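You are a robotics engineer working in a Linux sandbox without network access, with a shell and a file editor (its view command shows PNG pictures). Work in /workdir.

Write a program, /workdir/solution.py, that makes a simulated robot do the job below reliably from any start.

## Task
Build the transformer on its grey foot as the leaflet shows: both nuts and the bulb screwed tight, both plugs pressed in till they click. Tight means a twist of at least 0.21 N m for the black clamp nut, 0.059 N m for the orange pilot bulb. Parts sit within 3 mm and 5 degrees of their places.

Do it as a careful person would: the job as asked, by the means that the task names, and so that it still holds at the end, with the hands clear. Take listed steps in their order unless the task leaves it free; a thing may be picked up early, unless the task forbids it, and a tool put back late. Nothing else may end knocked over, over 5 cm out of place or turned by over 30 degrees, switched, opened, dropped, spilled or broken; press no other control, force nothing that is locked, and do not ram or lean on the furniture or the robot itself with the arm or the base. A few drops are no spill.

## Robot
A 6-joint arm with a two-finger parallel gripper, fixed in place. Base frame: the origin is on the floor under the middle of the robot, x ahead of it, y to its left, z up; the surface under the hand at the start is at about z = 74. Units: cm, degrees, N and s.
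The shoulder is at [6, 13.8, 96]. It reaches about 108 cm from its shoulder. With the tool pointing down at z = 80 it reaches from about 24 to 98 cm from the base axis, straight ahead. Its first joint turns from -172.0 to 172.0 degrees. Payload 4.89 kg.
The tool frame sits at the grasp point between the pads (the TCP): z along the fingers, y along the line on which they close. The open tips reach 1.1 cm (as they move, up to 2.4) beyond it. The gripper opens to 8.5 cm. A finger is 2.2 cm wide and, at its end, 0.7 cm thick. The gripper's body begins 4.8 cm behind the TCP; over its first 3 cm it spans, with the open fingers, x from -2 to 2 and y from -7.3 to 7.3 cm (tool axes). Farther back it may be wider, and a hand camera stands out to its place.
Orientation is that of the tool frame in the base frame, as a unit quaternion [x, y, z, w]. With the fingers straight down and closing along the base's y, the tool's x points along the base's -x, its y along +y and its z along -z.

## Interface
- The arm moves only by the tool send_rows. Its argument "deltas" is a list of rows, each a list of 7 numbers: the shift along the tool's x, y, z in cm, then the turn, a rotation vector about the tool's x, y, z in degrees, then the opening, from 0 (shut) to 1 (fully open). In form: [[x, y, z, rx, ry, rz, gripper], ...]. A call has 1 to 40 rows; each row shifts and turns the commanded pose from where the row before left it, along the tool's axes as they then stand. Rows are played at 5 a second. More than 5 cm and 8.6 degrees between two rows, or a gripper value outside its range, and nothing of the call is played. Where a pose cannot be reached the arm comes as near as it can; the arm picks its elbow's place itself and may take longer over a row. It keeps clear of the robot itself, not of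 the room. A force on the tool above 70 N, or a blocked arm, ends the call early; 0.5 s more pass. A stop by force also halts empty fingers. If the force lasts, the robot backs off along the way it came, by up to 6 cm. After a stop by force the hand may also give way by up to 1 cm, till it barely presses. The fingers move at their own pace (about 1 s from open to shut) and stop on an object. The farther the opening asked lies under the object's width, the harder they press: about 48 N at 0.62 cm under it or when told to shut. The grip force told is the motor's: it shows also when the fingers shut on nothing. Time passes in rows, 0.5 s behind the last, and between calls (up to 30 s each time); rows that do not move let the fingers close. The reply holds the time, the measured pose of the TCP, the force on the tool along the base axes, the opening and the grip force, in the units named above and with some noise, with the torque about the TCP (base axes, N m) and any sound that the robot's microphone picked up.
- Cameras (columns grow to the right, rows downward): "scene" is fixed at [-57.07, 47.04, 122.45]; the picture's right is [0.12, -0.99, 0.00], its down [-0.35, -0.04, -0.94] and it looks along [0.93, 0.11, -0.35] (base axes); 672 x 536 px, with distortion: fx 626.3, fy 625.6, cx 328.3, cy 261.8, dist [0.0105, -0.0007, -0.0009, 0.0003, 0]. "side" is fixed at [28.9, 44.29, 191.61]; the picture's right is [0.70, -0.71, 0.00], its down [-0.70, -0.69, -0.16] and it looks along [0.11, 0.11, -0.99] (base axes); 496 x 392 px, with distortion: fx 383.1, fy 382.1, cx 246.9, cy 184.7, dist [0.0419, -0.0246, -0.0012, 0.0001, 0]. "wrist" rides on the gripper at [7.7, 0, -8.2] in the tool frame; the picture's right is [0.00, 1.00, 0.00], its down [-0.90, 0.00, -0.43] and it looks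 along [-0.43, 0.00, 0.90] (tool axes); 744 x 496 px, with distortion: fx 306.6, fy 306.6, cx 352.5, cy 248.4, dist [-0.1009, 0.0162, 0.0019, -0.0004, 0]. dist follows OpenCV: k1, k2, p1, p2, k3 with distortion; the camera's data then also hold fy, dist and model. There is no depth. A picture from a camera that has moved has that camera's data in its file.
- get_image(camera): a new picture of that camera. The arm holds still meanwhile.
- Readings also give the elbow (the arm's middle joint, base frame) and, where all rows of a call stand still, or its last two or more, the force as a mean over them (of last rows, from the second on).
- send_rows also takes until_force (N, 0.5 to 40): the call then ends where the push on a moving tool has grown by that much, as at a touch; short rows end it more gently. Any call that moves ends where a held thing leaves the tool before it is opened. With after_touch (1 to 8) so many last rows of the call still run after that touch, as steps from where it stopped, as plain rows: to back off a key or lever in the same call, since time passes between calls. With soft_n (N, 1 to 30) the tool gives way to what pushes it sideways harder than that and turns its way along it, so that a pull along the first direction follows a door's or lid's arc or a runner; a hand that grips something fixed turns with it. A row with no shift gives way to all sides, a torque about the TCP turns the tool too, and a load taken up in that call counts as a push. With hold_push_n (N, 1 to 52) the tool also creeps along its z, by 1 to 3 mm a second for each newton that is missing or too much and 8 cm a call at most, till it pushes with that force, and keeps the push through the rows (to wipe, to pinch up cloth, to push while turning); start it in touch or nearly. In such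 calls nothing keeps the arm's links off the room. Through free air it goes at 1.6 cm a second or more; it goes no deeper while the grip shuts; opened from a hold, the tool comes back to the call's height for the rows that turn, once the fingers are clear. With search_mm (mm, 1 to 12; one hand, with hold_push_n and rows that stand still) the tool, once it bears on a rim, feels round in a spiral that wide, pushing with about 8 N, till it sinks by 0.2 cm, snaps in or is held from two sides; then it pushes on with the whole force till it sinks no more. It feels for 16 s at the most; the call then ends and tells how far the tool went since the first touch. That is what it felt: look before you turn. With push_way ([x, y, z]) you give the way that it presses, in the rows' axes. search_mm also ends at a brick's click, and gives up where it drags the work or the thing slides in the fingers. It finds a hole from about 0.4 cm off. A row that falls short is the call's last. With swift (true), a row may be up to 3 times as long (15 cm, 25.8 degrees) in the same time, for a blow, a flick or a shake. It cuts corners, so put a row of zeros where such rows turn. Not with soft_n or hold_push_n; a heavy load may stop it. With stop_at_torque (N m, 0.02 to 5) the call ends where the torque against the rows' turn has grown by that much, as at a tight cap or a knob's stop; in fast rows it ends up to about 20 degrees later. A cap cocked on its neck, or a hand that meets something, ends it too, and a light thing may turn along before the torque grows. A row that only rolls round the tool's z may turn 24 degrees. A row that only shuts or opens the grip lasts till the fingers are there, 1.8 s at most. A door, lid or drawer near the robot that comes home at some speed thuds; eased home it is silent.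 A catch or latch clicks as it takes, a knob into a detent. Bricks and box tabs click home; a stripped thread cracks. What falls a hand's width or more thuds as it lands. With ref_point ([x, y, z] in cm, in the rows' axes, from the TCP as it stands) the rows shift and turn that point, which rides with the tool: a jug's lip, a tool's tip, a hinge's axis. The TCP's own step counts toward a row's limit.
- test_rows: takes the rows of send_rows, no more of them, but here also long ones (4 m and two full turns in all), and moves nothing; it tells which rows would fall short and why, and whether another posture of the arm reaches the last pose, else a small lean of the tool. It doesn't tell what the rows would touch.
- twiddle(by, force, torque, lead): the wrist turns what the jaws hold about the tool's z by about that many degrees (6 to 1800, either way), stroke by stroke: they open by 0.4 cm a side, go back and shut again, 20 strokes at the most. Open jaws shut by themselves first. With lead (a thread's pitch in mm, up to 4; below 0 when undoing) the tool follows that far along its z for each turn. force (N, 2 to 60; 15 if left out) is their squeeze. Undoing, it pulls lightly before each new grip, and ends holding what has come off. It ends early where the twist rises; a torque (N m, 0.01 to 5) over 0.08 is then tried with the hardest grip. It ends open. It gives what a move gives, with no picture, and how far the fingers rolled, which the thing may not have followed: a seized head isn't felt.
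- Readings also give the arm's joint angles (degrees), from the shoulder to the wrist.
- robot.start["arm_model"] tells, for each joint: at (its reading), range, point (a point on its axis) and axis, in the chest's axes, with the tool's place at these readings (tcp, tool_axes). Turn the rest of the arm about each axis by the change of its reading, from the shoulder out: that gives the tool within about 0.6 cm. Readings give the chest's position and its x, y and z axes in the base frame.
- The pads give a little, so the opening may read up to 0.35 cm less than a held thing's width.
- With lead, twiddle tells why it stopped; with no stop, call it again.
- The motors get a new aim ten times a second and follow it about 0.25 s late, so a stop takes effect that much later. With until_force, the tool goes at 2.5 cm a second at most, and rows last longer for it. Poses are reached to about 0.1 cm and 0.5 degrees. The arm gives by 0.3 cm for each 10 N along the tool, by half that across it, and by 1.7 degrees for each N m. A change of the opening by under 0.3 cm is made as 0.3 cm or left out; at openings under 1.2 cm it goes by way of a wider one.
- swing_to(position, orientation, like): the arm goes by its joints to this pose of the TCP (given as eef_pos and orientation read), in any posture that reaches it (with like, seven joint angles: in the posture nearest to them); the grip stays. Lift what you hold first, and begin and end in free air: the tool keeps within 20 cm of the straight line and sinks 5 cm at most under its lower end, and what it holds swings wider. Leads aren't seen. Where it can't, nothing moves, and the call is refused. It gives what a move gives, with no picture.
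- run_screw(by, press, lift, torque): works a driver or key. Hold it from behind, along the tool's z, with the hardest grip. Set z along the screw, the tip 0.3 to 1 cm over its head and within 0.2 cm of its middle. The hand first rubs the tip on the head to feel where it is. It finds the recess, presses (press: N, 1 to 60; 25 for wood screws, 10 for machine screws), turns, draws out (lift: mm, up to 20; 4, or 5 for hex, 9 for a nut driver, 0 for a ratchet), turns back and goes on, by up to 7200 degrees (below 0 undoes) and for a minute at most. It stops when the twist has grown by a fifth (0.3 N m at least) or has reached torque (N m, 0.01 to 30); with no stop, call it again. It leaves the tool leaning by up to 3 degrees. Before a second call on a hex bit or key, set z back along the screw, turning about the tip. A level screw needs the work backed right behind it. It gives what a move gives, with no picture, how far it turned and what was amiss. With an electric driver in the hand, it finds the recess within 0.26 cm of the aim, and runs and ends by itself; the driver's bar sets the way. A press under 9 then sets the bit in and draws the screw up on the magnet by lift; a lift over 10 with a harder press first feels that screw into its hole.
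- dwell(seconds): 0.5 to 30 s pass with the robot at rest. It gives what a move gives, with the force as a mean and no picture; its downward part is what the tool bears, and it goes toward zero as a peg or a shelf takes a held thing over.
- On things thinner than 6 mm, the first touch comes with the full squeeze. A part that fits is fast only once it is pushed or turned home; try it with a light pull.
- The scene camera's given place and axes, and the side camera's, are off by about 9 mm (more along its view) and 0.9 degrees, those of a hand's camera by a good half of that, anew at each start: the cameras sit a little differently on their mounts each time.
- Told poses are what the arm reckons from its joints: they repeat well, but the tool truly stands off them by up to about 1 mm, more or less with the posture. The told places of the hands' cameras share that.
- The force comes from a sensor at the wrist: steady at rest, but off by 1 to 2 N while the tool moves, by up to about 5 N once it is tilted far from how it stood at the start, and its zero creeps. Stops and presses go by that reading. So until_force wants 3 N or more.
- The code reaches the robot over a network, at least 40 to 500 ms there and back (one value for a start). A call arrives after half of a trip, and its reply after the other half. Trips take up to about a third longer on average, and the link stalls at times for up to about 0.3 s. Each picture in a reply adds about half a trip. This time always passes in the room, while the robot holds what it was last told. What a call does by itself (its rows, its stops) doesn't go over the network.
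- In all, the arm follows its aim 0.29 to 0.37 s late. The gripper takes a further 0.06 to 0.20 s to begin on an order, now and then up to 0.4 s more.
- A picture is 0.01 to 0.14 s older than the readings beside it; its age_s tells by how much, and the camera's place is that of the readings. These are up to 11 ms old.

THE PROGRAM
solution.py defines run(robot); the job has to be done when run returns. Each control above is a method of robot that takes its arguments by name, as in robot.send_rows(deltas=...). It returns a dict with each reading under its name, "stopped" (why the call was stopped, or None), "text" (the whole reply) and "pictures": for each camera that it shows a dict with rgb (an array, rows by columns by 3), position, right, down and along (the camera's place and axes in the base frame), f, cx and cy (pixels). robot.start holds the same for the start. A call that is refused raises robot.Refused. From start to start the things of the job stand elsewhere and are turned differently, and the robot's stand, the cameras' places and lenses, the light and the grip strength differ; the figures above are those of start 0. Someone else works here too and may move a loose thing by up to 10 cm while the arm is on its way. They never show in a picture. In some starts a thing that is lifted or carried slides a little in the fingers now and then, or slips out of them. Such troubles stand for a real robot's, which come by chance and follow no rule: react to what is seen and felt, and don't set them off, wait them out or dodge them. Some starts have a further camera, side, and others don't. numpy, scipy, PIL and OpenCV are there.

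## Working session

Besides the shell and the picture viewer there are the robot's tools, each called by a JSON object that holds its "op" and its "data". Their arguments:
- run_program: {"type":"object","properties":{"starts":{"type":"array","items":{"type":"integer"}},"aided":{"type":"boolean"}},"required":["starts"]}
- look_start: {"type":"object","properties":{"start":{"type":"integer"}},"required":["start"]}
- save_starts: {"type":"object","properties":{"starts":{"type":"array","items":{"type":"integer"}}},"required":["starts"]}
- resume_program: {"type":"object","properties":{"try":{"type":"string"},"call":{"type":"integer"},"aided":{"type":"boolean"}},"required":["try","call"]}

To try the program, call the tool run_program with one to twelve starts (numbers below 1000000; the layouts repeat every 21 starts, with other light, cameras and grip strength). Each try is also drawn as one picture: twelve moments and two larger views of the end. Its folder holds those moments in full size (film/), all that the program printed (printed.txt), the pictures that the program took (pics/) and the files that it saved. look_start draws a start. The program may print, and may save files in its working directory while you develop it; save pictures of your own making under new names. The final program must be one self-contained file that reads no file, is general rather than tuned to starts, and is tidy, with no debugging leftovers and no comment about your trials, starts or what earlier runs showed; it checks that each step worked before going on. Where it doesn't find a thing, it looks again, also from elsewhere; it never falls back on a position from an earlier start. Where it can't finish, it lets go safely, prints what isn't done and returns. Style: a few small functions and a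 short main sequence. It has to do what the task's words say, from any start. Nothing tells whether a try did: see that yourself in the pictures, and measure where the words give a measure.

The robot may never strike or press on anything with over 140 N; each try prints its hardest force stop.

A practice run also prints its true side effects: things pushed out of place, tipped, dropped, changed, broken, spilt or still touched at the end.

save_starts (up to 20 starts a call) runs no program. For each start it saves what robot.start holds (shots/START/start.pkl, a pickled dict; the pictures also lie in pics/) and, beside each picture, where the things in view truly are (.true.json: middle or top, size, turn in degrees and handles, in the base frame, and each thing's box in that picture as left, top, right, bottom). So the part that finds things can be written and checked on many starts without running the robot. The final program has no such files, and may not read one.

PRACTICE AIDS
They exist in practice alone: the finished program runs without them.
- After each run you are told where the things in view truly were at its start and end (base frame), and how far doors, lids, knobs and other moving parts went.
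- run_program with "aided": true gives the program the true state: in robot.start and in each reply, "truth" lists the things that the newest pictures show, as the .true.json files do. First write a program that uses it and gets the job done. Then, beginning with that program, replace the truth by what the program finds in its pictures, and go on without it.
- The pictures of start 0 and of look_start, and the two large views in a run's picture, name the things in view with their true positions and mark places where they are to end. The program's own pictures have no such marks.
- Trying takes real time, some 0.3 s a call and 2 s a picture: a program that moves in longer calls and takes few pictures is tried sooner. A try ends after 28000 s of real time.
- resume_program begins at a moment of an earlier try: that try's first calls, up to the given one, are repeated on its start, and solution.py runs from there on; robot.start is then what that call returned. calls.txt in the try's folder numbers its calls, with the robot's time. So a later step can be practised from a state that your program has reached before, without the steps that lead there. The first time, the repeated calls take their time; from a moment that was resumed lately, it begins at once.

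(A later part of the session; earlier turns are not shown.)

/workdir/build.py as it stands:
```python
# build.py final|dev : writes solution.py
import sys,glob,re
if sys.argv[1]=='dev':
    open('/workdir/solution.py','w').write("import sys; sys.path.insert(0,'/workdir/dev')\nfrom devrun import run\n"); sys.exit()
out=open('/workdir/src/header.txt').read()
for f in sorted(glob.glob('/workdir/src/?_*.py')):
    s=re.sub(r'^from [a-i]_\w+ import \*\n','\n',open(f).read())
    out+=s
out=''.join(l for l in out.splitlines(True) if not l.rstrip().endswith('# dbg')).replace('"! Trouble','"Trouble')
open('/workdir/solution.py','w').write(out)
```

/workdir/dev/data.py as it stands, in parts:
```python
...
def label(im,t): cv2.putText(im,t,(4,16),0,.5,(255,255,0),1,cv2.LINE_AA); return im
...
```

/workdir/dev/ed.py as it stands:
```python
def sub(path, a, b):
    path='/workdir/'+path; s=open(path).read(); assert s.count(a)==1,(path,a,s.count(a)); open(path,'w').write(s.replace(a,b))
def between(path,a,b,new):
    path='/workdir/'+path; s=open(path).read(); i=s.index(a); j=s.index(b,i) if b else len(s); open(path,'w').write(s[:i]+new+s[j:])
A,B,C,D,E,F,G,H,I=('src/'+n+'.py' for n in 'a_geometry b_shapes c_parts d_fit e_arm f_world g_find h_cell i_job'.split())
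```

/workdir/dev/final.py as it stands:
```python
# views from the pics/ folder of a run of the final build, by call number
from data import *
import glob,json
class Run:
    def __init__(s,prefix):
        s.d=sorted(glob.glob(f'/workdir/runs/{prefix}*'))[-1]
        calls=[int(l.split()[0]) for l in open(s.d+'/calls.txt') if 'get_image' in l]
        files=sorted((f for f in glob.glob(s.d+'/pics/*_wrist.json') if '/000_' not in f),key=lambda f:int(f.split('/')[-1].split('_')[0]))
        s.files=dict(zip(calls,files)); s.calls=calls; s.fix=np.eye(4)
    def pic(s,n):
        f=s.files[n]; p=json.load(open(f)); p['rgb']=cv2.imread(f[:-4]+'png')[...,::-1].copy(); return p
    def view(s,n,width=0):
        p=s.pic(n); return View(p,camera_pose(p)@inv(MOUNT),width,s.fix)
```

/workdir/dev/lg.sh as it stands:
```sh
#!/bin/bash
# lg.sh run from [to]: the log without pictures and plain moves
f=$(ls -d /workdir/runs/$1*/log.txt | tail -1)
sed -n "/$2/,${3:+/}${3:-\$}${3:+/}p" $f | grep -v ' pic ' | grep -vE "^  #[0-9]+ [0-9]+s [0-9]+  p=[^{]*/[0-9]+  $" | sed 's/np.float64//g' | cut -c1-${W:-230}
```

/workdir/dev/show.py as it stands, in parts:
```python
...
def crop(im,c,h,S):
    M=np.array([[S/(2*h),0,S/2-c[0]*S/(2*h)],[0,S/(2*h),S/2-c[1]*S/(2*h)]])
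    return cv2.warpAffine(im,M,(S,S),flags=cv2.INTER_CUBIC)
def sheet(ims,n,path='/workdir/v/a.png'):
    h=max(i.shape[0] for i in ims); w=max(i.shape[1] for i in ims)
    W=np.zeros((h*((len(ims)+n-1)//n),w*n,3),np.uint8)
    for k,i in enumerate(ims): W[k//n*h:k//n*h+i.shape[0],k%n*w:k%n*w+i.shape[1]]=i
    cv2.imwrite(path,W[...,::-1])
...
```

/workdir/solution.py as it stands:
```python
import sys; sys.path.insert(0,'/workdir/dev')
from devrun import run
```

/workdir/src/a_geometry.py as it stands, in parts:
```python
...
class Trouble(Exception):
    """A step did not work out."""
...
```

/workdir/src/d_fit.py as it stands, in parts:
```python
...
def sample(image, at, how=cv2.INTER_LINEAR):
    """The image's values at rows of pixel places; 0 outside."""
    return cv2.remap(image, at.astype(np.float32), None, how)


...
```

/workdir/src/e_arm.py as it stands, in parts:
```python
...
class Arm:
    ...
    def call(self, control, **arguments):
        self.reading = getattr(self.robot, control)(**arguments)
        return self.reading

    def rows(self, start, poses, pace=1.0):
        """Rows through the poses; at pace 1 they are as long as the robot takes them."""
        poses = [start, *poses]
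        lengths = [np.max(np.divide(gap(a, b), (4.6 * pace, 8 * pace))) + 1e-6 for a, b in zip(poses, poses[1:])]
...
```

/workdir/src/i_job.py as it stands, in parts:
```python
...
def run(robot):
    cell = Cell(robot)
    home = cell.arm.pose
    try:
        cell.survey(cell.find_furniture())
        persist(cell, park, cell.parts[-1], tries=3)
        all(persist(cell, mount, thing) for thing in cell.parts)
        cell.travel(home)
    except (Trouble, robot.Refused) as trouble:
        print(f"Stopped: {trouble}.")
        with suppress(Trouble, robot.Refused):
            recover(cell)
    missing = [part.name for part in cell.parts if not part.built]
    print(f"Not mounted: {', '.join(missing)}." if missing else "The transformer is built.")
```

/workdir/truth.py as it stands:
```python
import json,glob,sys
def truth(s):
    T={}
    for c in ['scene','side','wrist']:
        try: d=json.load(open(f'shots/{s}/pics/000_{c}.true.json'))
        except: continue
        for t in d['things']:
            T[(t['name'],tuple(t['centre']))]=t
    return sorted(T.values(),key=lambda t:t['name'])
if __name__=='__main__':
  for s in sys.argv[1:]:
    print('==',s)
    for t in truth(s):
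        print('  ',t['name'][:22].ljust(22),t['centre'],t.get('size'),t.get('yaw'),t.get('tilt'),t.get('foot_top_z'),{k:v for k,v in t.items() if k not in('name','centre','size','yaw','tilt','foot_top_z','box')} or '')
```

View /workdir/runs/034_start11/pics/000_scene.png

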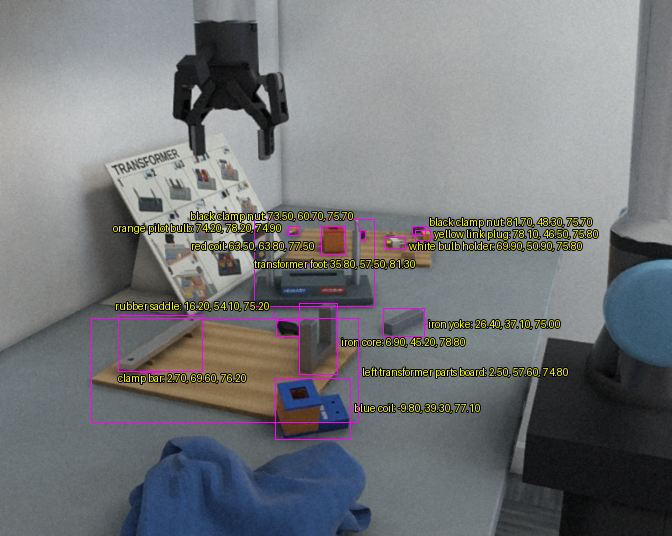

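View /workdir/runs/030_start32/film.png

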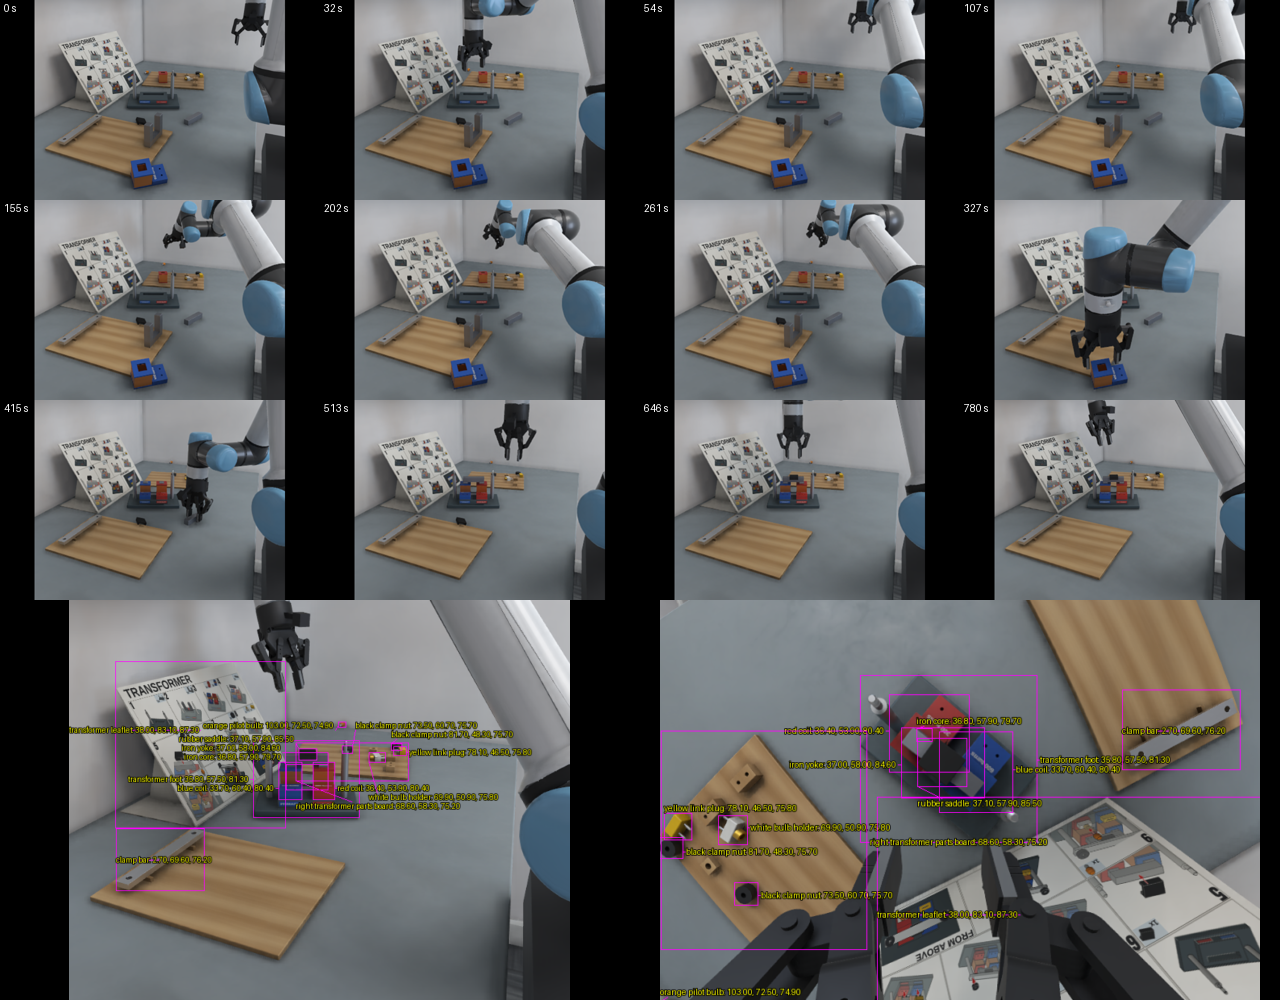

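```bash
cd /workdir && python truth.py 11 | cut -c1-200; W=200 dev/lg.sh 030_start32 "== yoke" | grep -v "^  #" | head -40
```

```text
== 11
   black clamp nut        [81.7, 48.3, 75.7] [3.0, 3.0, 1.6] -16.0 0 [74.9, 76.5] 
   black clamp nut        [73.5, 60.7, 75.7] [3.0, 3.0, 1.6] -151.0 0 [74.9, 76.5] 
   blue coil              [-9.8, 39.3, 77.1] [4.6, 8.4, 5.2] 38.0 16 [74.0, 80.2] 
   clamp bar              [2.7, 69.6, 76.2] [19.4, 2.4, 1.0] -1.0 0 [75.7, 76.7] 
   iron core              [6.9, 45.2, 78.8] [9.0, 2.0, 7.8] -3.0 0 [74.9, 82.7] 
   iron yoke              [26.4, 37.1, 75.0] [9.0, 2.0, 2.0] 158.0 0 [74.0, 76.0] 
   left transformer parts [2.5, 57.6, 74.8] [25.0, 32.0, 1.7] -1.0 0 [74.0, 75.7] 
   orange pilot bulb      [74.2, 78.2, 74.9] [1.8, 1.8, 3.6] 77.0 90 [73.7, 76.1] 
   red coil               [63.5, 63.8, 77.5] [4.6, 8.4, 5.2] 116.0 0 [74.9, 80.1] 
   rubber saddle          [16.2, 54.1, 75.2] [3.6, 3.2, 1.4] 37.0 20 [74.0, 76.4] 
   transformer foot       [35.8, 57.5, 81.3] [22.0, 13.0, 14.6] -68.0 0 [74.0, 88.6] 
   white bulb holder      [69.9, 50.9, 75.8] [3.6, 1.8, 4.2] -151.0 90 [74.9, 76.7] 
   yellow link plug       [78.1, 46.5, 75.8] [3.6, 1.8, 3.2] 21.0 90 [74.9, 76.7] 
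== yoke 174 t=507
locate yoke 0.79 [-0.17 -0.45 -0.32]
take yoke shift [0.03 0.13] [0.81 0.86] lean 1.0 grasp [ 0.   0.  -1.7] [ 0. -1.  0.] [0. 0. 1.] 3.6 core
   held [-0.   -0.07 -0.01] [-0.04 -0.29 -0.31] 0.67
      base [ 0.01 -0.02 -0.  ] [-0.    0.01  0.21] 0.6
   slid? 0.63 0.61
   held [0. 0. 0.] [ 0.    0.03 -0.02] 0.63
      base [ 0.01 -0.   -0.  ] [0.   0.   0.26] 0.84
down to -0.11
sits yoke [ 0.14  0.13 -0.07] [-0.19  0.09 -0.11] 0.92
! Trouble: the yoke does not sit in its place.
sits yoke [ 0.12  0.11 -0.  ] [1.93 0.29 0.16] 0.9
take yoke shift [0.19 1.41] [0.82 0.77] lean 2.0 grasp [-0.   0.   1.3] [0. 1. 0.] [ 0.  0. -1.] 3.6 core
   slid? 0.6 0.68
   held [-0.05 -0.07 -0.02] [-0.1   0.17 -0.17] 0.6
      base [-0.  0.  0.] [ 0.   -0.   -0.04] 0.72
   slid? 0.55 0.72
   held [-0.05  0.    0.04] [ 0.07 -0.45 -0.15] 0.72
      base [-0. -0. -0.] [ 0.    0.   -0.16] 0.78
   felt [ 0.03  0.   -0.04]
down to -0.04
sits yoke [ 0.09  0.16 -0.05] [-0.48  0.09 -0.25] 0.91
! Trouble: the yoke does not sit in its place.
sits yoke [0.23 0.1  0.23] [ 0.01 -0.41 -0.22] 0.79
take yoke shift [0.01 0.32] [0.9  0.85] lean 0.0 grasp [-0.   0.   1.3] [0. 1. 0.] [ 0.  0. -1.] 3.6 core
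   slid? 0.41 0.63
   held [-0.09 -0.07 -0.02] [-0.07 -0.08 -0.23] 0.63
      base [ 0.   -0.01 -0.  ] [ 0.    0.   -0.12] 0.57
   felt [ 0.06  0.   -0.08]
   held [-0.   -0.01 -0.  ] [-0.01 -0.02 -0.  ] 0.76
      base [0. 0. 0.] [ 0.   -0.    0.15] 0.72
down to 0.02
sits yoke [-0.04  0.11 -0.12] [-0.08  0.32 -0.37] 0.9
== saddle 288 t=663
locate saddle 1.06 [-0.03  0.01  0.09]
take saddle shift [0.11 1.48] [0.84 0.88] lean 22.0 grasp [-0.    0.    3.02] [0. 1. 0.] [ 0.  0. -1.] 4.8 yoke
   slid? 0.59 0.75
   held [ 0.16 -0.01 -0.1 ] [ 0.04  3.87 -0.06] 0.75
      base [-0.01  0.02  0.  ] [ 0.   -0.01 -0.  ] 0.91
   felt [-0.24 -0.    0.37]
```

```bash
cd /workdir/dev && cat > t.py <<'E'
from ed import *
sub(E,"""        self.reading = getattr(self.robot, control)(**arguments)
        return self.reading
""","""        try:
            self.reading = getattr(self.robot, control)(**arguments)
        except self.robot.Refused as refusal:
            raise Trouble(f"the robot refused a call: {refusal}") from refusal
        return self.reading
""")
sub(I,"    except (Trouble, robot.Refused) as trouble:\n        print(f\"Stopped: {trouble}.\")\n        with suppress(Trouble, robot.Refused):","    except Exception as error:\n        print(f\"Stopped: {error}.\")\n        with suppress(Trouble):")
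E
python t.py; cd .. && python build.py final && wc -l solution.py && (python -m pyflakes solution.py || true); python - <<'E'
import ast,re
s=open('/workdir/solution.py').read(); t=ast.parse(s)
names=[n.name for n in ast.walk(t) if isinstance(n,(ast.FunctionDef,ast.ClassDef))]+[x.id for n in t.body if isinstance(n,ast.Assign) for g in n.targets for x in ast.walk(g) if isinstance(x,ast.Name)]
print('unused:',[n for n in set(names) if len(re.findall(r'\b'+n+r'\b',s))<2])
print('longest lines:',sorted(map(len,s.splitlines()))[-8:])
print([l.strip() for l in s.splitlines() if 'print(' in l])
print(sorted(((n.end_lineno-n.lineno+1,n.name) for n in ast.walk(t) if isinstance(n,ast.FunctionDef)),reverse=True)[:8])
E
grep -n -B3 -A3 "^# -----" solution.py | head -60
```

```text
1701 solution.py
unused: ['run']
longest lines: [140, 140, 142, 142, 146, 149, 150, 150]
['print(f"No view of one place: {trouble}.")', 'print(f"Trouble: {trouble}.")', 'print(f"Stopped: {error}.")', 'print(f"Not mounted: {\', \'.join(missing)}." if missing else "The transformer is built.")']
[(35, 'plans'), (34, 'insert'), (33, 'find_furniture'), (31, 'make_kit'), (30, 'route'), (24, 'search'), (23, 'fit'), (22, 'locate')]
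18-from scipy.spatial import ConvexHull, cKDTree
19-from scipy.spatial.transform import Rotation
20-
21:# ---------------------------------------------------------------- geometry (cm, degrees, 4 x 4 poses)
22-
23-BENCH = 74.0
24-UP = np.array([0.0, 0.0, 1.0])
--
92-    return np.degrees(np.arccos(np.clip(unit(v)[..., 2], -1, 1)))
93-
94-
95:# ---------------------------------------------------------------- shapes: unions of convex solids
96-
97-
98-def block(x, y, z, bevel=0.0):
--
244-            np.vstack([camera, block((3, 4), 0.7, (-13, -11.5))])]
245-
246-
247:# ---------------------------------------------------------------- the kit
248-
249-X, Y = np.eye(3)[:2]
250-POST, SLOT = 8.2, 1.0
--
350-            Thing("board", Shape([("wood", s) for s in (plank, *stands)], [(hole, UP) for hole in holes], step=0.4))]
351-
352-
353:# ---------------------------------------------------------------- pictures, and poses fitted to their edges
354-
355-MOUNT = shift(7.7, 0, -8.2) @ turn(y=-25.5) @ turn(z=90)
356-
--
484-    return [T @ shift(x, y) for x in (0, -step, step) for y in (0, -step, step)]
485-
486-
487:# ---------------------------------------------------------------- the arm
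488-
489-SHOULDER = np.array([6.0, 0.0, 96.0])
490-UPPER_ARM, FOREARM, WRIST = 42.5, 39.2, (13.35, 10.0, 24.2)
--
605-        self.play([[0] * 6] * 2)
606-
607-
608:# ---------------------------------------------------------------- free space and plans
609-
610-WALLS = [block((-150, 150), (12, 30), (0, 120)), block((64.5, 90), (-120, 30), (0, 120)),
611-         block((-150, 150), (-25.5, 30), (63.5, 120)), block((-150, 150), (9, 30), (50, 120)),
--
839-    return tools[np.argsort(costs)]
840-
841-
842:# ---------------------------------------------------------------- finding things in pictures
843-
844-# Brightness, warmth and purple tint, all as logarithms against the bench: (middle, spread).
845-COLOURS = {"bench": ((-0.05, 0, 0), (0.27, 0.045, 0.016)), "wood": ((-0.1, 0.57, -0.04), (0.3, 0.09, 0.022)),
--
1080-    return np.percentile(bearings[wood.nonzero()[1]], [3, 97]).mean()
1081-
1082-
1083:# ---------------------------------------------------------------- moving and looking
python3.13: No module named pyflakes
```

```bash
python -c "
import random
s=random.SystemRandom().sample(range(100,1000000),10); print(s,[x%21 for x in s])"; nproc; free -g | head -2
```

```text
[770436, 926166, 740939, 380968, 675216, 538770, 119566, 712526, 450018, 438777] [9, 3, 17, 7, 3, 15, 13, 17, 9, 3]
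2
               total        used        free      shared  buff/cache   available
Mem:               3           0           3           0           0           3
```

{"op": "run_program", "data": {"starts": [770436,926166,740939,380968,675216,538770,119566,712526,450018,438777]}}

```text
start 770436: the program ran to its end; ended at 1333 s after 451 calls; force stops 0; side effects: none; picture: runs/035_start770436/film.png
truly, at the start (base frame, cm): transformer foot middle [63.3, -7.0, 81.3], turned -69.0 degrees; iron core middle [42.1, 10.2, 77.9], turned 35.0 degrees; blue coil middle [90.5, 28.7, 76.6], turned 87.0 degrees; red coil middle [84.8, -38.3, 76.6], turned 54.0 degrees; iron yoke middle [52.4, 25.8, 75.9], turned -91.0 degrees; rubber saddle middle [64.7, 38.2, 75.2], turned -31.0 degrees; clamp bar middle [74.9, 22.3, 76.2], turned -102.0 degrees; black clamp nut middle [76.7, -42.3, 75.7], turned -50.0 degrees; black clamp nut middle [58.0, -51.0, 75.1], turned -130.0 degrees; yellow link plug middle [66.5, -26.7, 75.8], turned 179.0 degrees; white bulb holder middle [72.1, -52.8, 74.9], turned -148.0 degrees; orange pilot bulb middle [62.2, -58.7, 74.9], turned -174.0 degrees; left transformer parts board middle [63.2, 24.7, 74.8], turned -102.0 degrees
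truly, at the end (base frame, cm): transformer foot middle [63.3, -7.0, 81.3], turned -69.0 degrees; iron core middle [64.2, -6.7, 79.7], turned -69.0 degrees; blue coil middle [61.1, -4.1, 80.4], turned -70.0 degrees; red coil middle [63.6, -10.6, 80.4], turned -71.0 degrees; iron yoke middle [64.3, -6.6, 84.6], turned 111.0 degrees; rubber saddle middle [64.3, -6.6, 85.5], turned -70.0 degrees; clamp bar middle [64.2, -6.7, 86.7], turned 111.0 degrees; black clamp nut middle [61.2, 1.0, 88.0], turned -46.0 degrees; black clamp nut middle [67.2, -14.3, 88.0], turned -153.0 degrees; yellow link plug middle [58.2, -5.1, 79.8], turned 110.0 degrees; white bulb holder middle [60.7, -11.6, 80.3], turned 109.0 degrees; orange pilot bulb middle [60.8, -11.6, 83.2], turned 173.0 degrees; left transformer parts board middle [63.2, 24.7, 74.8], turned -102.0 degrees
Trouble: the red coil does not come along.
The transformer is built.

start 926166: the program ran to its end; ended at 1328 s after 447 calls; force stops 0; side effects: none; picture: runs/035_start926166/film.png
truly, at the start (base frame, cm): transformer foot middle [37.0, 57.7, 81.3], turned 111.0 degrees; iron core middle [10.2, 42.6, 78.8], turned -21.0 degrees; blue coil middle [8.5, 83.0, 76.6], turned -48.0 degrees; red coil middle [57.5, 55.4, 77.5], turned -117.0 degrees; iron yoke middle [16.0, 66.5, 75.9], turned -78.0 degrees; rubber saddle middle [18.9, 58.4, 75.2], turned -69.0 degrees; clamp bar middle [3.1, 68.9, 76.2], turned 18.0 degrees; black clamp nut middle [65.0, 64.7, 75.7], turned 102.0 degrees; black clamp nut middle [83.0, 49.7, 75.7], turned -10.0 degrees; yellow link plug middle [60.5, 39.4, 75.0], turned 8.0 degrees; white bulb holder middle [74.8, 77.0, 74.9], turned 126.0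 degrees; orange pilot bulb middle [76.3, 51.1, 75.8], turned -75.0 degrees; left transformer parts board middle [6.9, 57.5, 74.8], turned 18.0 degrees
truly, at the end (base frame, cm): transformer foot middle [37.0, 57.7, 81.3], turned 111.0 degrees; iron core middle [36.1, 57.3, 79.7], turned 111.0 degrees; blue coil middle [39.2, 54.8, 80.4], turned 113.0 degrees; red coil middle [36.6, 61.2, 80.4], turned 111.0 degrees; iron yoke middle [36.1, 57.4, 84.6], turned -68.0 degrees; rubber saddle middle [36.0, 57.4, 85.5], turned -69.0 degrees; clamp bar middle [36.0, 57.2, 86.7], turned 111.0 degrees; black clamp nut middle [39.0, 49.6, 88.0], turned 117.0 degrees; black clamp nut middle [33.1, 64.9, 88.0], turned 59.0 degrees; yellow link plug middle [41.9, 56.0, 79.8], turned -67.0 degrees; white bulb holder middle [39.4, 62.3, 80.3], turned -69.0 degrees; orange pilot bulb middle [39.4, 62.3, 83.2], turned -131.0 degrees; left transformer parts board middle [6.8, 57.5, 74.8], turned 18.0 degrees
Trouble: the yoke does not come along.
The transformer is built.

start 740939: the program ran to its end; ended at 1374 s after 469 calls; force stops 0; side effects: none; picture: runs/035_start740939/film.png
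truly, at the start (base frame, cm): transformer foot middle [33.2, 58.6, 81.3], turned 99.0 degrees; iron core middle [-14.5, 58.3, 75.0], turned 124.0 degrees; blue coil middle [9.0, 84.8, 76.6], turned -62.0 degrees; red coil middle [46.5, 37.9, 76.6], turned 125.0 degrees; iron yoke middle [13.6, 39.0, 75.5], turned 113.0 degrees; rubber saddle middle [-3.2, 58.2, 75.6], turned -8.0 degrees; clamp bar middle [2.3, 68.8, 76.2], turned 9.0 degrees; black clamp nut middle [66.3, 84.5, 74.8], turned 69.0 degrees; black clamp nut middle [79.9, 72.2, 75.0], turned 19.0 degrees; yellow link plug middle [60.5, 43.7, 75.8], turned -173.0 degrees; white bulb holder middle [49.7, 56.3, 74.9], turned -111.0 degrees; orange pilot bulb middle [57.9, 65.8, 75.8], turned 44.0 degrees; transformer leaflet middle [38.0, 83.1, 87.3], turned 0.0 degrees; left transformer parts board middle [4.1, 56.9, 74.8], turned 9.0 degrees
truly, at the end (base frame, cm): transformer foot middle [33.2, 58.5, 81.3], turned 99.0 degrees; iron core middle [32.1, 58.4, 79.7], turned 100.0 degrees; blue coil middle [34.7, 55.3, 80.4], turned 99.0 degrees; red coil middle [33.5, 62.2, 80.4], turned 99.0 degrees; iron yoke middle [32.2, 58.4, 84.6], turned 99.0 degrees; rubber saddle middle [32.1, 58.5, 85.5], turned -80.0 degrees; clamp bar middle [32.2, 58.3, 86.7], turned 99.0 degrees; black clamp nut middle [33.5, 50.3, 88.0], turned 93.0 degrees; black clamp nut middle [30.8, 66.5, 88.0], turned 18.0 degrees; yellow link plug middle [37.7, 55.7, 79.8], turned -81.0 degrees; white bulb holder middle [36.5, 62.7, 80.3], turned -81.0 degrees; orange pilot bulb middle [36.5, 62.7, 83.2], turned -109.0 degrees; transformer leaflet middle [38.0, 83.1, 87.3], turned 0.0 degrees; left transformer parts board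 middle [4.1, 56.9, 74.8], turned 9.0 degrees
The transformer is built.

start 380968: the program ran to its end; ended at 1200 s after 438 calls; force stops 0; side effects: none; picture: runs/035_start380968/film.png
truly, at the start (base frame, cm): transformer foot middle [42.0, 58.8, 81.3], turned 84.0 degrees; iron core middle [-0.7, 32.5, 77.9], turned 158.0 degrees; blue coil middle [11.1, 38.2, 77.5], turned -124.0 degrees; red coil middle [66.9, 48.8, 77.5], turned -9.0 degrees; iron yoke middle [-6.1, 50.6, 75.9], turned 37.0 degrees; rubber saddle middle [19.7, 68.9, 74.7], turned 17.0 degrees; clamp bar middle [3.2, 65.9, 76.2], turned -2.0 degrees; black clamp nut middle [82.1, 67.8, 75.7], turned 64.0 degrees; black clamp nut middle [82.1, 35.8, 74.8], turned 97.0 degrees; yellow link plug middle [55.9, 38.1, 74.9], turned 126.0 degrees; white bulb holder middle [64.1, 66.5, 75.8], turned -136.0 degrees; orange pilot bulb middle [84.8, 48.6, 75.8], turned 165.0 degrees; left transformer parts board middle [2.8, 53.9, 74.8], turned -2.0 degrees
truly, at the end (base frame, cm): transformer foot middle [42.0, 58.8, 81.3], turned 84.0 degrees; iron core middle [41.0, 59.0, 79.7], turned 84.0 degrees; blue coil middle [42.6, 55.2, 80.4], turned 83.0 degrees; red coil middle [43.3, 62.3, 80.4], turned 83.0 degrees; iron yoke middle [41.0, 59.0, 84.6], turned 84.0 degrees; rubber saddle middle [41.0, 59.0, 85.5], turned 84.0 degrees; clamp bar middle [41.0, 59.0, 86.7], turned 84.0 degrees; black clamp nut middle [40.1, 50.8, 88.0], turned 89.0 degrees; black clamp nut middle [41.9, 67.1, 88.0], turned 121.0 degrees; yellow link plug middle [45.6, 54.9, 79.8], turned -97.0 degrees; white bulb holder middle [46.3, 62.0, 80.3], turned -97.0 degrees; orange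 pilot bulb middle [46.3, 62.0, 83.2], turned -144.0 degrees; left transformer parts board middle [2.8, 53.9, 74.8], turned -2.0 degrees
The transformer is built.

start 675216: the program ran to its end; ended at 2284 s after 931 calls; force stops 0; side effects: none; picture: runs/035_start675216/film.png
truly, at the start (base frame, cm): transformer foot middle [37.0, 57.7, 81.3], turned 111.0 degrees; iron core middle [10.2, 42.6, 78.8], turned -21.0 degrees; blue coil middle [8.5, 83.0, 76.6], turned -48.0 degrees; red coil middle [57.5, 55.4, 77.5], turned -117.0 degrees; iron yoke middle [16.0, 66.5, 75.9], turned -78.0 degrees; rubber saddle middle [18.9, 58.4, 75.2], turned -69.0 degrees; clamp bar middle [3.1, 68.9, 76.2], turned 18.0 degrees; black clamp nut middle [65.0, 64.7, 75.7], turned 102.0 degrees; black clamp nut middle [83.0, 49.7, 75.7], turned -10.0 degrees; yellow link plug middle [60.5, 39.4, 75.0], turned 8.0 degrees; white bulb holder middle [74.8, 77.0, 74.9], turned 126.0 degrees; orange pilot bulb middle [76.3, 51.1, 75.8], turned -75.0 degrees; left transformer parts board middle [6.9, 57.5, 74.8], turned 18.0 degrees; transformer leaflet middle [38.0, 83.1, 87.3], turned 0.0 degrees
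truly, at the end (base frame, cm): transformer foot middle [36.9, 57.7, 81.3], turned 111.0 degrees; iron core middle [36.0, 57.3, 79.7], turned -69.0 degrees; blue coil middle [39.0, 54.8, 80.4], turned 113.0 degrees; red coil middle [36.5, 61.3, 80.4], turned 112.0 degrees; iron yoke middle [36.0, 57.3, 84.6], turned -69.0 degrees; rubber saddle middle [36.0, 57.3, 85.5], turned -69.0 degrees; clamp bar middle [36.0, 57.3, 86.7], turned 111.0 degrees; black clamp nut middle [33.0, 65.0, 88.0], turned 170.0 degrees; black clamp nut middle [38.9, 49.7, 88.0], turned 57.0 degrees; yellow link plug middle [41.8, 56.0, 79.8], turned -67.0 degrees; white bulb holder middle [51.2, 63.3, 74.9], turned 58.0 degrees; orange pilot bulb middle [54.1, 61.5, 74.9], turned 58.0 degrees; left transformer parts board middle [6.8, 57.5, 74.8], turned 18.0 degrees; transformer leaflet middle [38.0, 83.1, 87.3], turned 0.0 degrees
Trouble: the arm stopped on its way: stopped in row 3: the held thing left the tool; the commanded pose is now the measured one.
Trouble: the arm stopped on its way: stopped in row 4: the held thing left the tool; the commanded pose is now the measured one.
Trouble: the core does not go in.
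Trouble: the bulb does not sit in its place.
Trouble: the bulb does not meet the holder.
Trouble: the bulb does not meet the holder.
Trouble: the bulb does not go in.
Trouble: the bulb does not sit in its place.
Trouble: the bulb does not sit in its place.
Not mounted: bulb.

start 538770: the program ran to its end; ended at 1276 s after 414 calls; force stops 1, the hardest at 70 N; side effects: none; picture: runs/035_start538770/film.png
truly, at the start (base frame, cm): transformer foot middle [68.0, 8.1, 81.3], turned -87.0 degrees; iron core middle [76.9, 23.8, 77.9], turned -156.0 degrees; blue coil middle [69.0, 48.4, 77.5], turned -164.0 degrees; red coil middle [53.3, 9.7, 76.6], turned 178.0 degrees; iron yoke middle [73.5, 58.9, 75.0], turned 173.0 degrees; rubber saddle middle [55.8, 26.6, 75.4], turned -93.0 degrees; clamp bar middle [79.1, 42.7, 76.2], turned -83.0 degrees; black clamp nut middle [97.7, -20.0, 74.8], turned -82.0 degrees; black clamp nut middle [56.2, -39.3, 75.7], turned 106.0 degrees; yellow link plug middle [79.2, -33.5, 75.8], turned 164.0 degrees; white bulb holder middle [59.9, -40.8, 75.8], turned -126.0 degrees; orange pilot bulb middle [45.6, -6.6, 74.9], turned -81.0 degrees; transformer leaflet middle [93.1, 7.0, 87.3], turned -90.0 degrees
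truly, at the end (base frame, cm): transformer foot middle [68.0, 8.1, 81.3], turned -87.0 degrees; iron core middle [69.0, 8.2, 79.7], turned 94.0 degrees; blue coil middle [66.8, 11.5, 80.4], turned -85.0 degrees; red coil middle [67.2, 4.6, 80.4], turned -87.0 degrees; iron yoke middle [69.0, 8.2, 84.6], turned 93.0 degrees; rubber saddle middle [69.0, 8.3, 85.5], turned 93.0 degrees; clamp bar middle [69.0, 8.3, 86.7], turned 94.0 degrees; black clamp nut middle [68.5, 16.4, 88.0], turned -114.0 degrees; black clamp nut middle [69.5, 0.0, 88.0], turned 41.0 degrees; yellow link plug middle [63.8, 11.3, 79.8], turned 95.0 degrees; white bulb holder middle [64.2, 4.5, 80.3], turned 92.0 degrees; orange pilot bulb middle [64.2, 4.5, 83.2], turned -174.0 degrees; transformer leaflet middle [93.1, 7.0, 87.3], turned -90.0 degrees
Trouble: the bar does not come along.
The transformer is built.

start 119566: the program ran to its end; ended at 1335 s after 439 calls; force stops 1, the hardest at 70 N; side effects: none; picture: runs/035_start119566/film.png
truly, at the start (base frame, cm): transformer foot middle [59.6, 45.5, 81.3], turned -126.0 degrees; iron core middle [50.6, 84.9, 77.9], turned 94.0 degrees; blue coil middle [19.2, 64.5, 77.5], turned -89.0 degrees; red coil middle [54.6, 23.1, 76.6], turned -21.0 degrees; iron yoke middle [35.5, 45.3, 75.0], turned -141.0 degrees; rubber saddle middle [21.0, 51.4, 75.2], turned -174.0 degrees; clamp bar middle [42.2, 72.3, 76.2], turned -45.0 degrees; black clamp nut middle [74.7, 34.5, 75.7], turned -106.0 degrees; black clamp nut middle [75.0, 41.8, 74.8], turned -40.0 degrees; yellow link plug middle [85.9, 8.7, 75.8], turned -28.0 degrees; white bulb holder middle [85.0, 31.2, 75.8], turned 136.0 degrees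; orange pilot bulb middle [92.0, 23.7, 75.8], turned -111.0 degrees
truly, at the end (base frame, cm): transformer foot middle [59.6, 45.5, 81.3], turned -127.0 degrees; iron core middle [60.4, 44.9, 79.7], turned -127.0 degrees; blue coil middle [60.9, 48.9, 80.4], turned -126.0 degrees; red coil middle [56.7, 43.3, 80.4], turned -127.0 degrees; iron yoke middle [60.4, 44.9, 84.6], turned -126.0 degrees; rubber saddle middle [60.4, 44.9, 85.5], turned -126.0 degrees; clamp bar middle [60.3, 44.9, 86.7], turned -127.0 degrees; black clamp nut middle [65.3, 51.5, 88.0], turned -94.0 degrees; black clamp nut middle [55.5, 38.3, 88.0], turned 0.0 degrees; yellow link plug middle [58.5, 50.7, 79.8], turned 54.0 degrees; white bulb holder middle [54.3, 45.1, 80.3], turned 53.0 degrees; orange pilot bulb middle [54.3, 45.1, 83.2], turned -153.0 degrees
The transformer is built.

start 712526: the program ran to its end; ended at 1614 s after 578 calls; force stops 1, the hardest at 70 N; side effects: none; picture: runs/035_start712526/film.png
truly, at the start (base frame, cm): transformer foot middle [33.2, 58.6, 81.3], turned 99.0 degrees; iron core middle [-14.5, 58.3, 75.0], turned 124.0 degrees; blue coil middle [9.0, 84.8, 76.6], turned -62.0 degrees; red coil middle [46.5, 37.9, 76.6], turned 125.0 degrees; iron yoke middle [13.6, 39.0, 75.5], turned 113.0 degrees; rubber saddle middle [-3.2, 58.2, 75.6], turned -8.0 degrees; clamp bar middle [2.3, 68.8, 76.2], turned 9.0 degrees; black clamp nut middle [66.3, 84.5, 74.8], turned 69.0 degrees; black clamp nut middle [79.9, 72.2, 75.0], turned 19.0 degrees; yellow link plug middle [60.5, 43.7, 75.8], turned -173.0 degrees; white bulb holder middle [49.7, 56.3, 74.9], turned -111.0 degrees; orange pilot bulb middle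 [57.9, 65.8, 75.8], turned 44.0 degrees
truly, at the end (base frame, cm): transformer foot middle [33.2, 58.6, 81.3], turned 99.0 degrees; iron core middle [32.2, 58.4, 79.7], turned -81.0 degrees; blue coil middle [34.7, 55.3, 80.4], turned 100.0 degrees; red coil middle [33.6, 62.2, 80.4], turned 99.0 degrees; iron yoke middle [32.2, 58.3, 84.6], turned 99.0 degrees; rubber saddle middle [32.2, 58.3, 85.5], turned -81.0 degrees; clamp bar middle [32.1, 58.3, 86.7], turned 99.0 degrees; black clamp nut middle [33.5, 50.3, 88.0], turned 13.0 degrees; black clamp nut middle [30.8, 66.5, 88.0], turned 11.0 degrees; yellow link plug middle [37.7, 55.8, 79.8], turned -80.0 degrees; white bulb holder middle [36.6, 62.7, 80.3], turned -81.0 degrees; orange pilot bulb middle [36.6, 62.7, 83.2], turned -109.0 degrees
Trouble: the bulb does not touch where it should.
Trouble: the arm stopped on its way: stopped in row 22: the held thing left the tool; the commanded pose is now the measured one.
Trouble: the core does not come along.
The transformer is built.

start 450018: the program ran to its end; ended at 1455 s after 462 calls; force stops 0; side effects: none; picture: runs/035_start450018/film.png
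truly, at the start (base frame, cm): transformer foot middle [63.3, -7.0, 81.3], turned -69.0 degrees; iron core middle [42.1, 10.2, 77.9], turned 35.0 degrees; blue coil middle [90.5, 28.7, 76.6], turned 87.0 degrees; red coil middle [84.8, -38.2, 76.6], turned 54.0 degrees; iron yoke middle [52.4, 25.8, 75.9], turned -91.0 degrees; rubber saddle middle [64.7, 38.3, 75.2], turned -31.0 degrees; clamp bar middle [74.9, 22.3, 76.2], turned -102.0 degrees; black clamp nut middle [76.7, -42.2, 75.7], turned -50.0 degrees; black clamp nut middle [58.0, -50.9, 75.1], turned -130.0 degrees; yellow link plug middle [66.5, -26.7, 75.8], turned 179.0 degrees; white bulb holder middle [72.1, -52.8, 74.9], turned -148.0 degrees; orange pilot bulb middle [62.2, -58.6, 74.9], turned -174.0 degrees; right transformer parts board middle [60.6, -36.8, 75.2], turned -82.0 degrees
truly, at the end (base frame, cm): transformer foot middle [63.2, -7.0, 81.3], turned -69.0 degrees; iron core middle [64.2, -6.6, 79.7], turned -69.0 degrees; blue coil middle [61.1, -4.0, 80.4], turned -70.0 degrees; red coil middle [63.6, -10.6, 80.4], turned -70.0 degrees; iron yoke middle [64.2, -6.7, 84.6], turned 111.0 degrees; rubber saddle middle [64.3, -6.7, 85.5], turned -69.0 degrees; clamp bar middle [64.2, -6.5, 86.7], turned 111.0 degrees; black clamp nut middle [61.2, 1.0, 88.0], turned -35.0 degrees; black clamp nut middle [67.2, -14.2, 88.0], turned -152.0 degrees; yellow link plug middle [58.3, -5.1, 79.8], turned 110.0 degrees; white bulb holder middle [60.7, -11.6, 80.3], turned 110.0 degrees; orange pilot bulb middle [60.8, -11.6, 83.2], turned -176.0 degrees; right transformer parts board middle [60.6, -36.8, 75.2], turned -82.0 degrees
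The transformer is built.

start 438777: the program ran to its end; ended at 1999 s after 603 calls; force stops 0; side effects: none; picture: runs/035_start438777/film.png
truly, at the start (base frame, cm): transformer foot middle [37.0, 57.7, 81.3], turned 111.0 degrees; iron core middle [10.2, 42.6, 78.8], turned -21.0 degrees; blue coil middle [8.5, 83.0, 76.6], turned -48.0 degrees; red coil middle [57.5, 55.4, 77.5], turned -117.0 degrees; iron yoke middle [16.0, 66.5, 75.9], turned -78.0 degrees; rubber saddle middle [18.9, 58.4, 75.2], turned -69.0 degrees; clamp bar middle [3.1, 68.9, 76.2], turned 18.0 degrees; black clamp nut middle [65.0, 64.7, 75.7], turned 102.0 degrees; black clamp nut middle [83.0, 49.7, 75.7], turned -10.0 degrees; yellow link plug middle [60.5, 39.4, 75.0], turned 8.0 degrees; white bulb holder middle [74.8, 77.0, 74.9], turned 126.0 degrees; orange pilot bulb middle [76.3, 51.1, 75.8], turned -75.0 degrees
truly, at the end (base frame, cm): transformer foot middle [37.0, 57.7, 81.3], turned 111.0 degrees; iron core middle [36.0, 57.3, 79.7], turned 111.0 degrees; blue coil middle [39.1, 54.8, 80.4], turned 111.0 degrees; red coil middle [36.6, 61.3, 80.4], turned 110.0 degrees; iron yoke middle [36.0, 57.3, 84.6], turned -69.0 degrees; rubber saddle middle [36.0, 57.4, 85.5], turned -69.0 degrees; clamp bar middle [36.0, 57.3, 86.7], turned 111.0 degrees; black clamp nut middle [39.0, 49.7, 88.0], turned 176.0 degrees; black clamp nut middle [33.0, 64.9, 88.0], turned 57.0 degrees; yellow link plug middle [42.0, 55.9, 79.8], turned -69.0 degrees; white bulb holder middle [39.4, 62.4, 80.3], turned -70.0 degrees; orange pilot bulb middle [39.4, 62.4, 83.3], turned -168.0 degrees
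Trouble: the arm stopped on its way: stopped in row 15: the held thing left the tool; the commanded pose is now the measured one.
Trouble: there is no way to take the bar.
Trouble: there is no way to take the bar.
Trouble: there is no way to take the bar.
Trouble: the fingers missed the bar.
Trouble: the bulb is not home.
The transformer is built.
```

```bash
cd /workdir && cp solution.py v/final_035.py && head -5 runs/035_start675216/calls.txt | cut -c1-300; grep -n twiddle runs/035_start675216/calls.txt | cut -c1-200; ls runs/035_start675216/pics | tail -3; ls runs/035_start675216/film
```

```text
1 4.1 s send_rows
2 4.2 s get_image
3 6.7 s send_rows
4 6.8 s get_image
5 9.2 s send_rows
380:380 872.8 s twiddle
381:381 939.1 s twiddle
382:382 977.4 s twiddle
429:429 1113.9 s twiddle
430:430 1179.7 s twiddle
431:431 1217.4 s twiddle
987_wrist.png
989_wrist.json
989_wrist.png
00_0s.png
01_52s.png
02_133s.png
03_210s.png
04_332s.png
05_490s.png
06_754s.png
07_1041s.png
08_1314s.png
09_1626s.png
10_1917s.png
11_2284s.png
```

View /workdir/runs/035_start675216/film.png

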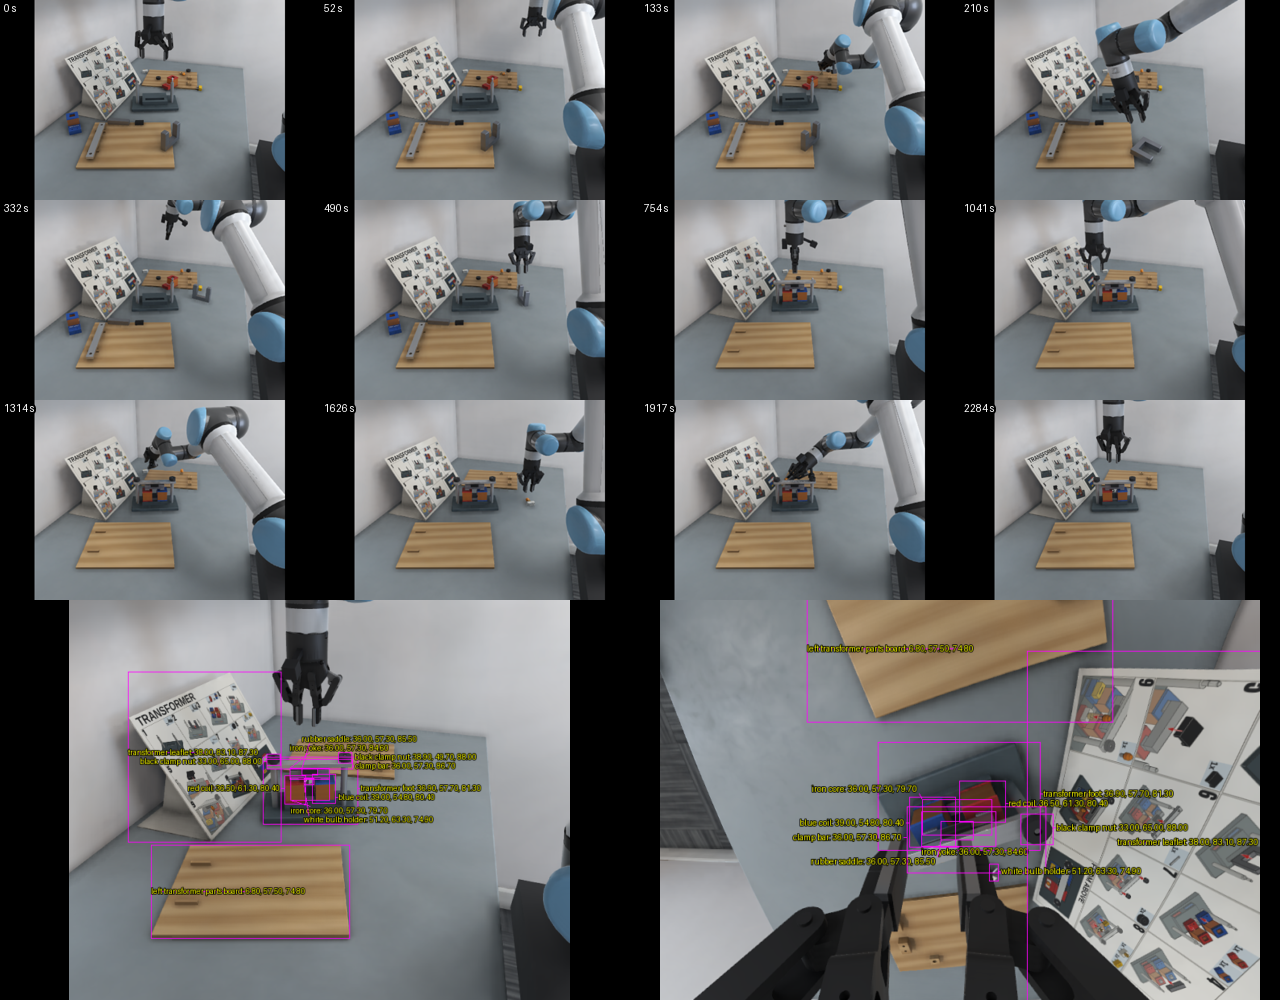

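```bash
cd /workdir/dev && cat > fl.py <<'E'
# fl.py RUN size halfwidth cx cy from to : pictures of a final-build run
from final import *
R=Run(sys.argv[1]); size,h,cx,cy,a,b=map(int,sys.argv[2:8])
T={int(l.split()[0]):l.split()[1] for l in open(R.d+'/calls.txt')}
ims=[label(gam(crop(R.pic(n)['rgb'],np.array([cx,cy]),h,size) if h else cv2.resize(R.pic(n)['rgb'],(size,size*2//3),interpolation=cv2.INTER_AREA),.8),f'{n} {T[n]}') for n in R.calls if a<=n<=b]
sheet(ims,min(len(ims),1200//size))
E
awk '$2>1400 && $2<1640 && /get_image/{printf "%s(%d) ",$1,$2}' ../runs/035_start675216/calls.txt; OMP_NUM_THREADS=1 python fl.py 035_start675216 240 110 352 240 520 610
```

```text
514(1407) 519(1417) 521(1420) 524(1426) 530(1435) 532(1438) 534(1441) 536(1446) 539(1454) 545(1465) 550(1475) 555(1497) 560(1505) 566(1530) 568(1533) 574(1541) 576(1544) 578(1548) 580(1551) 582(1554) 584(1557) 586(1561) 588(1563) 589(1564) 591(1567) 593(1568) 595(1573) 597(1578) 599(1580) 601(1585) 603(1590) 606(1603) 618(1628) 620(1631) 622(1636) 
```

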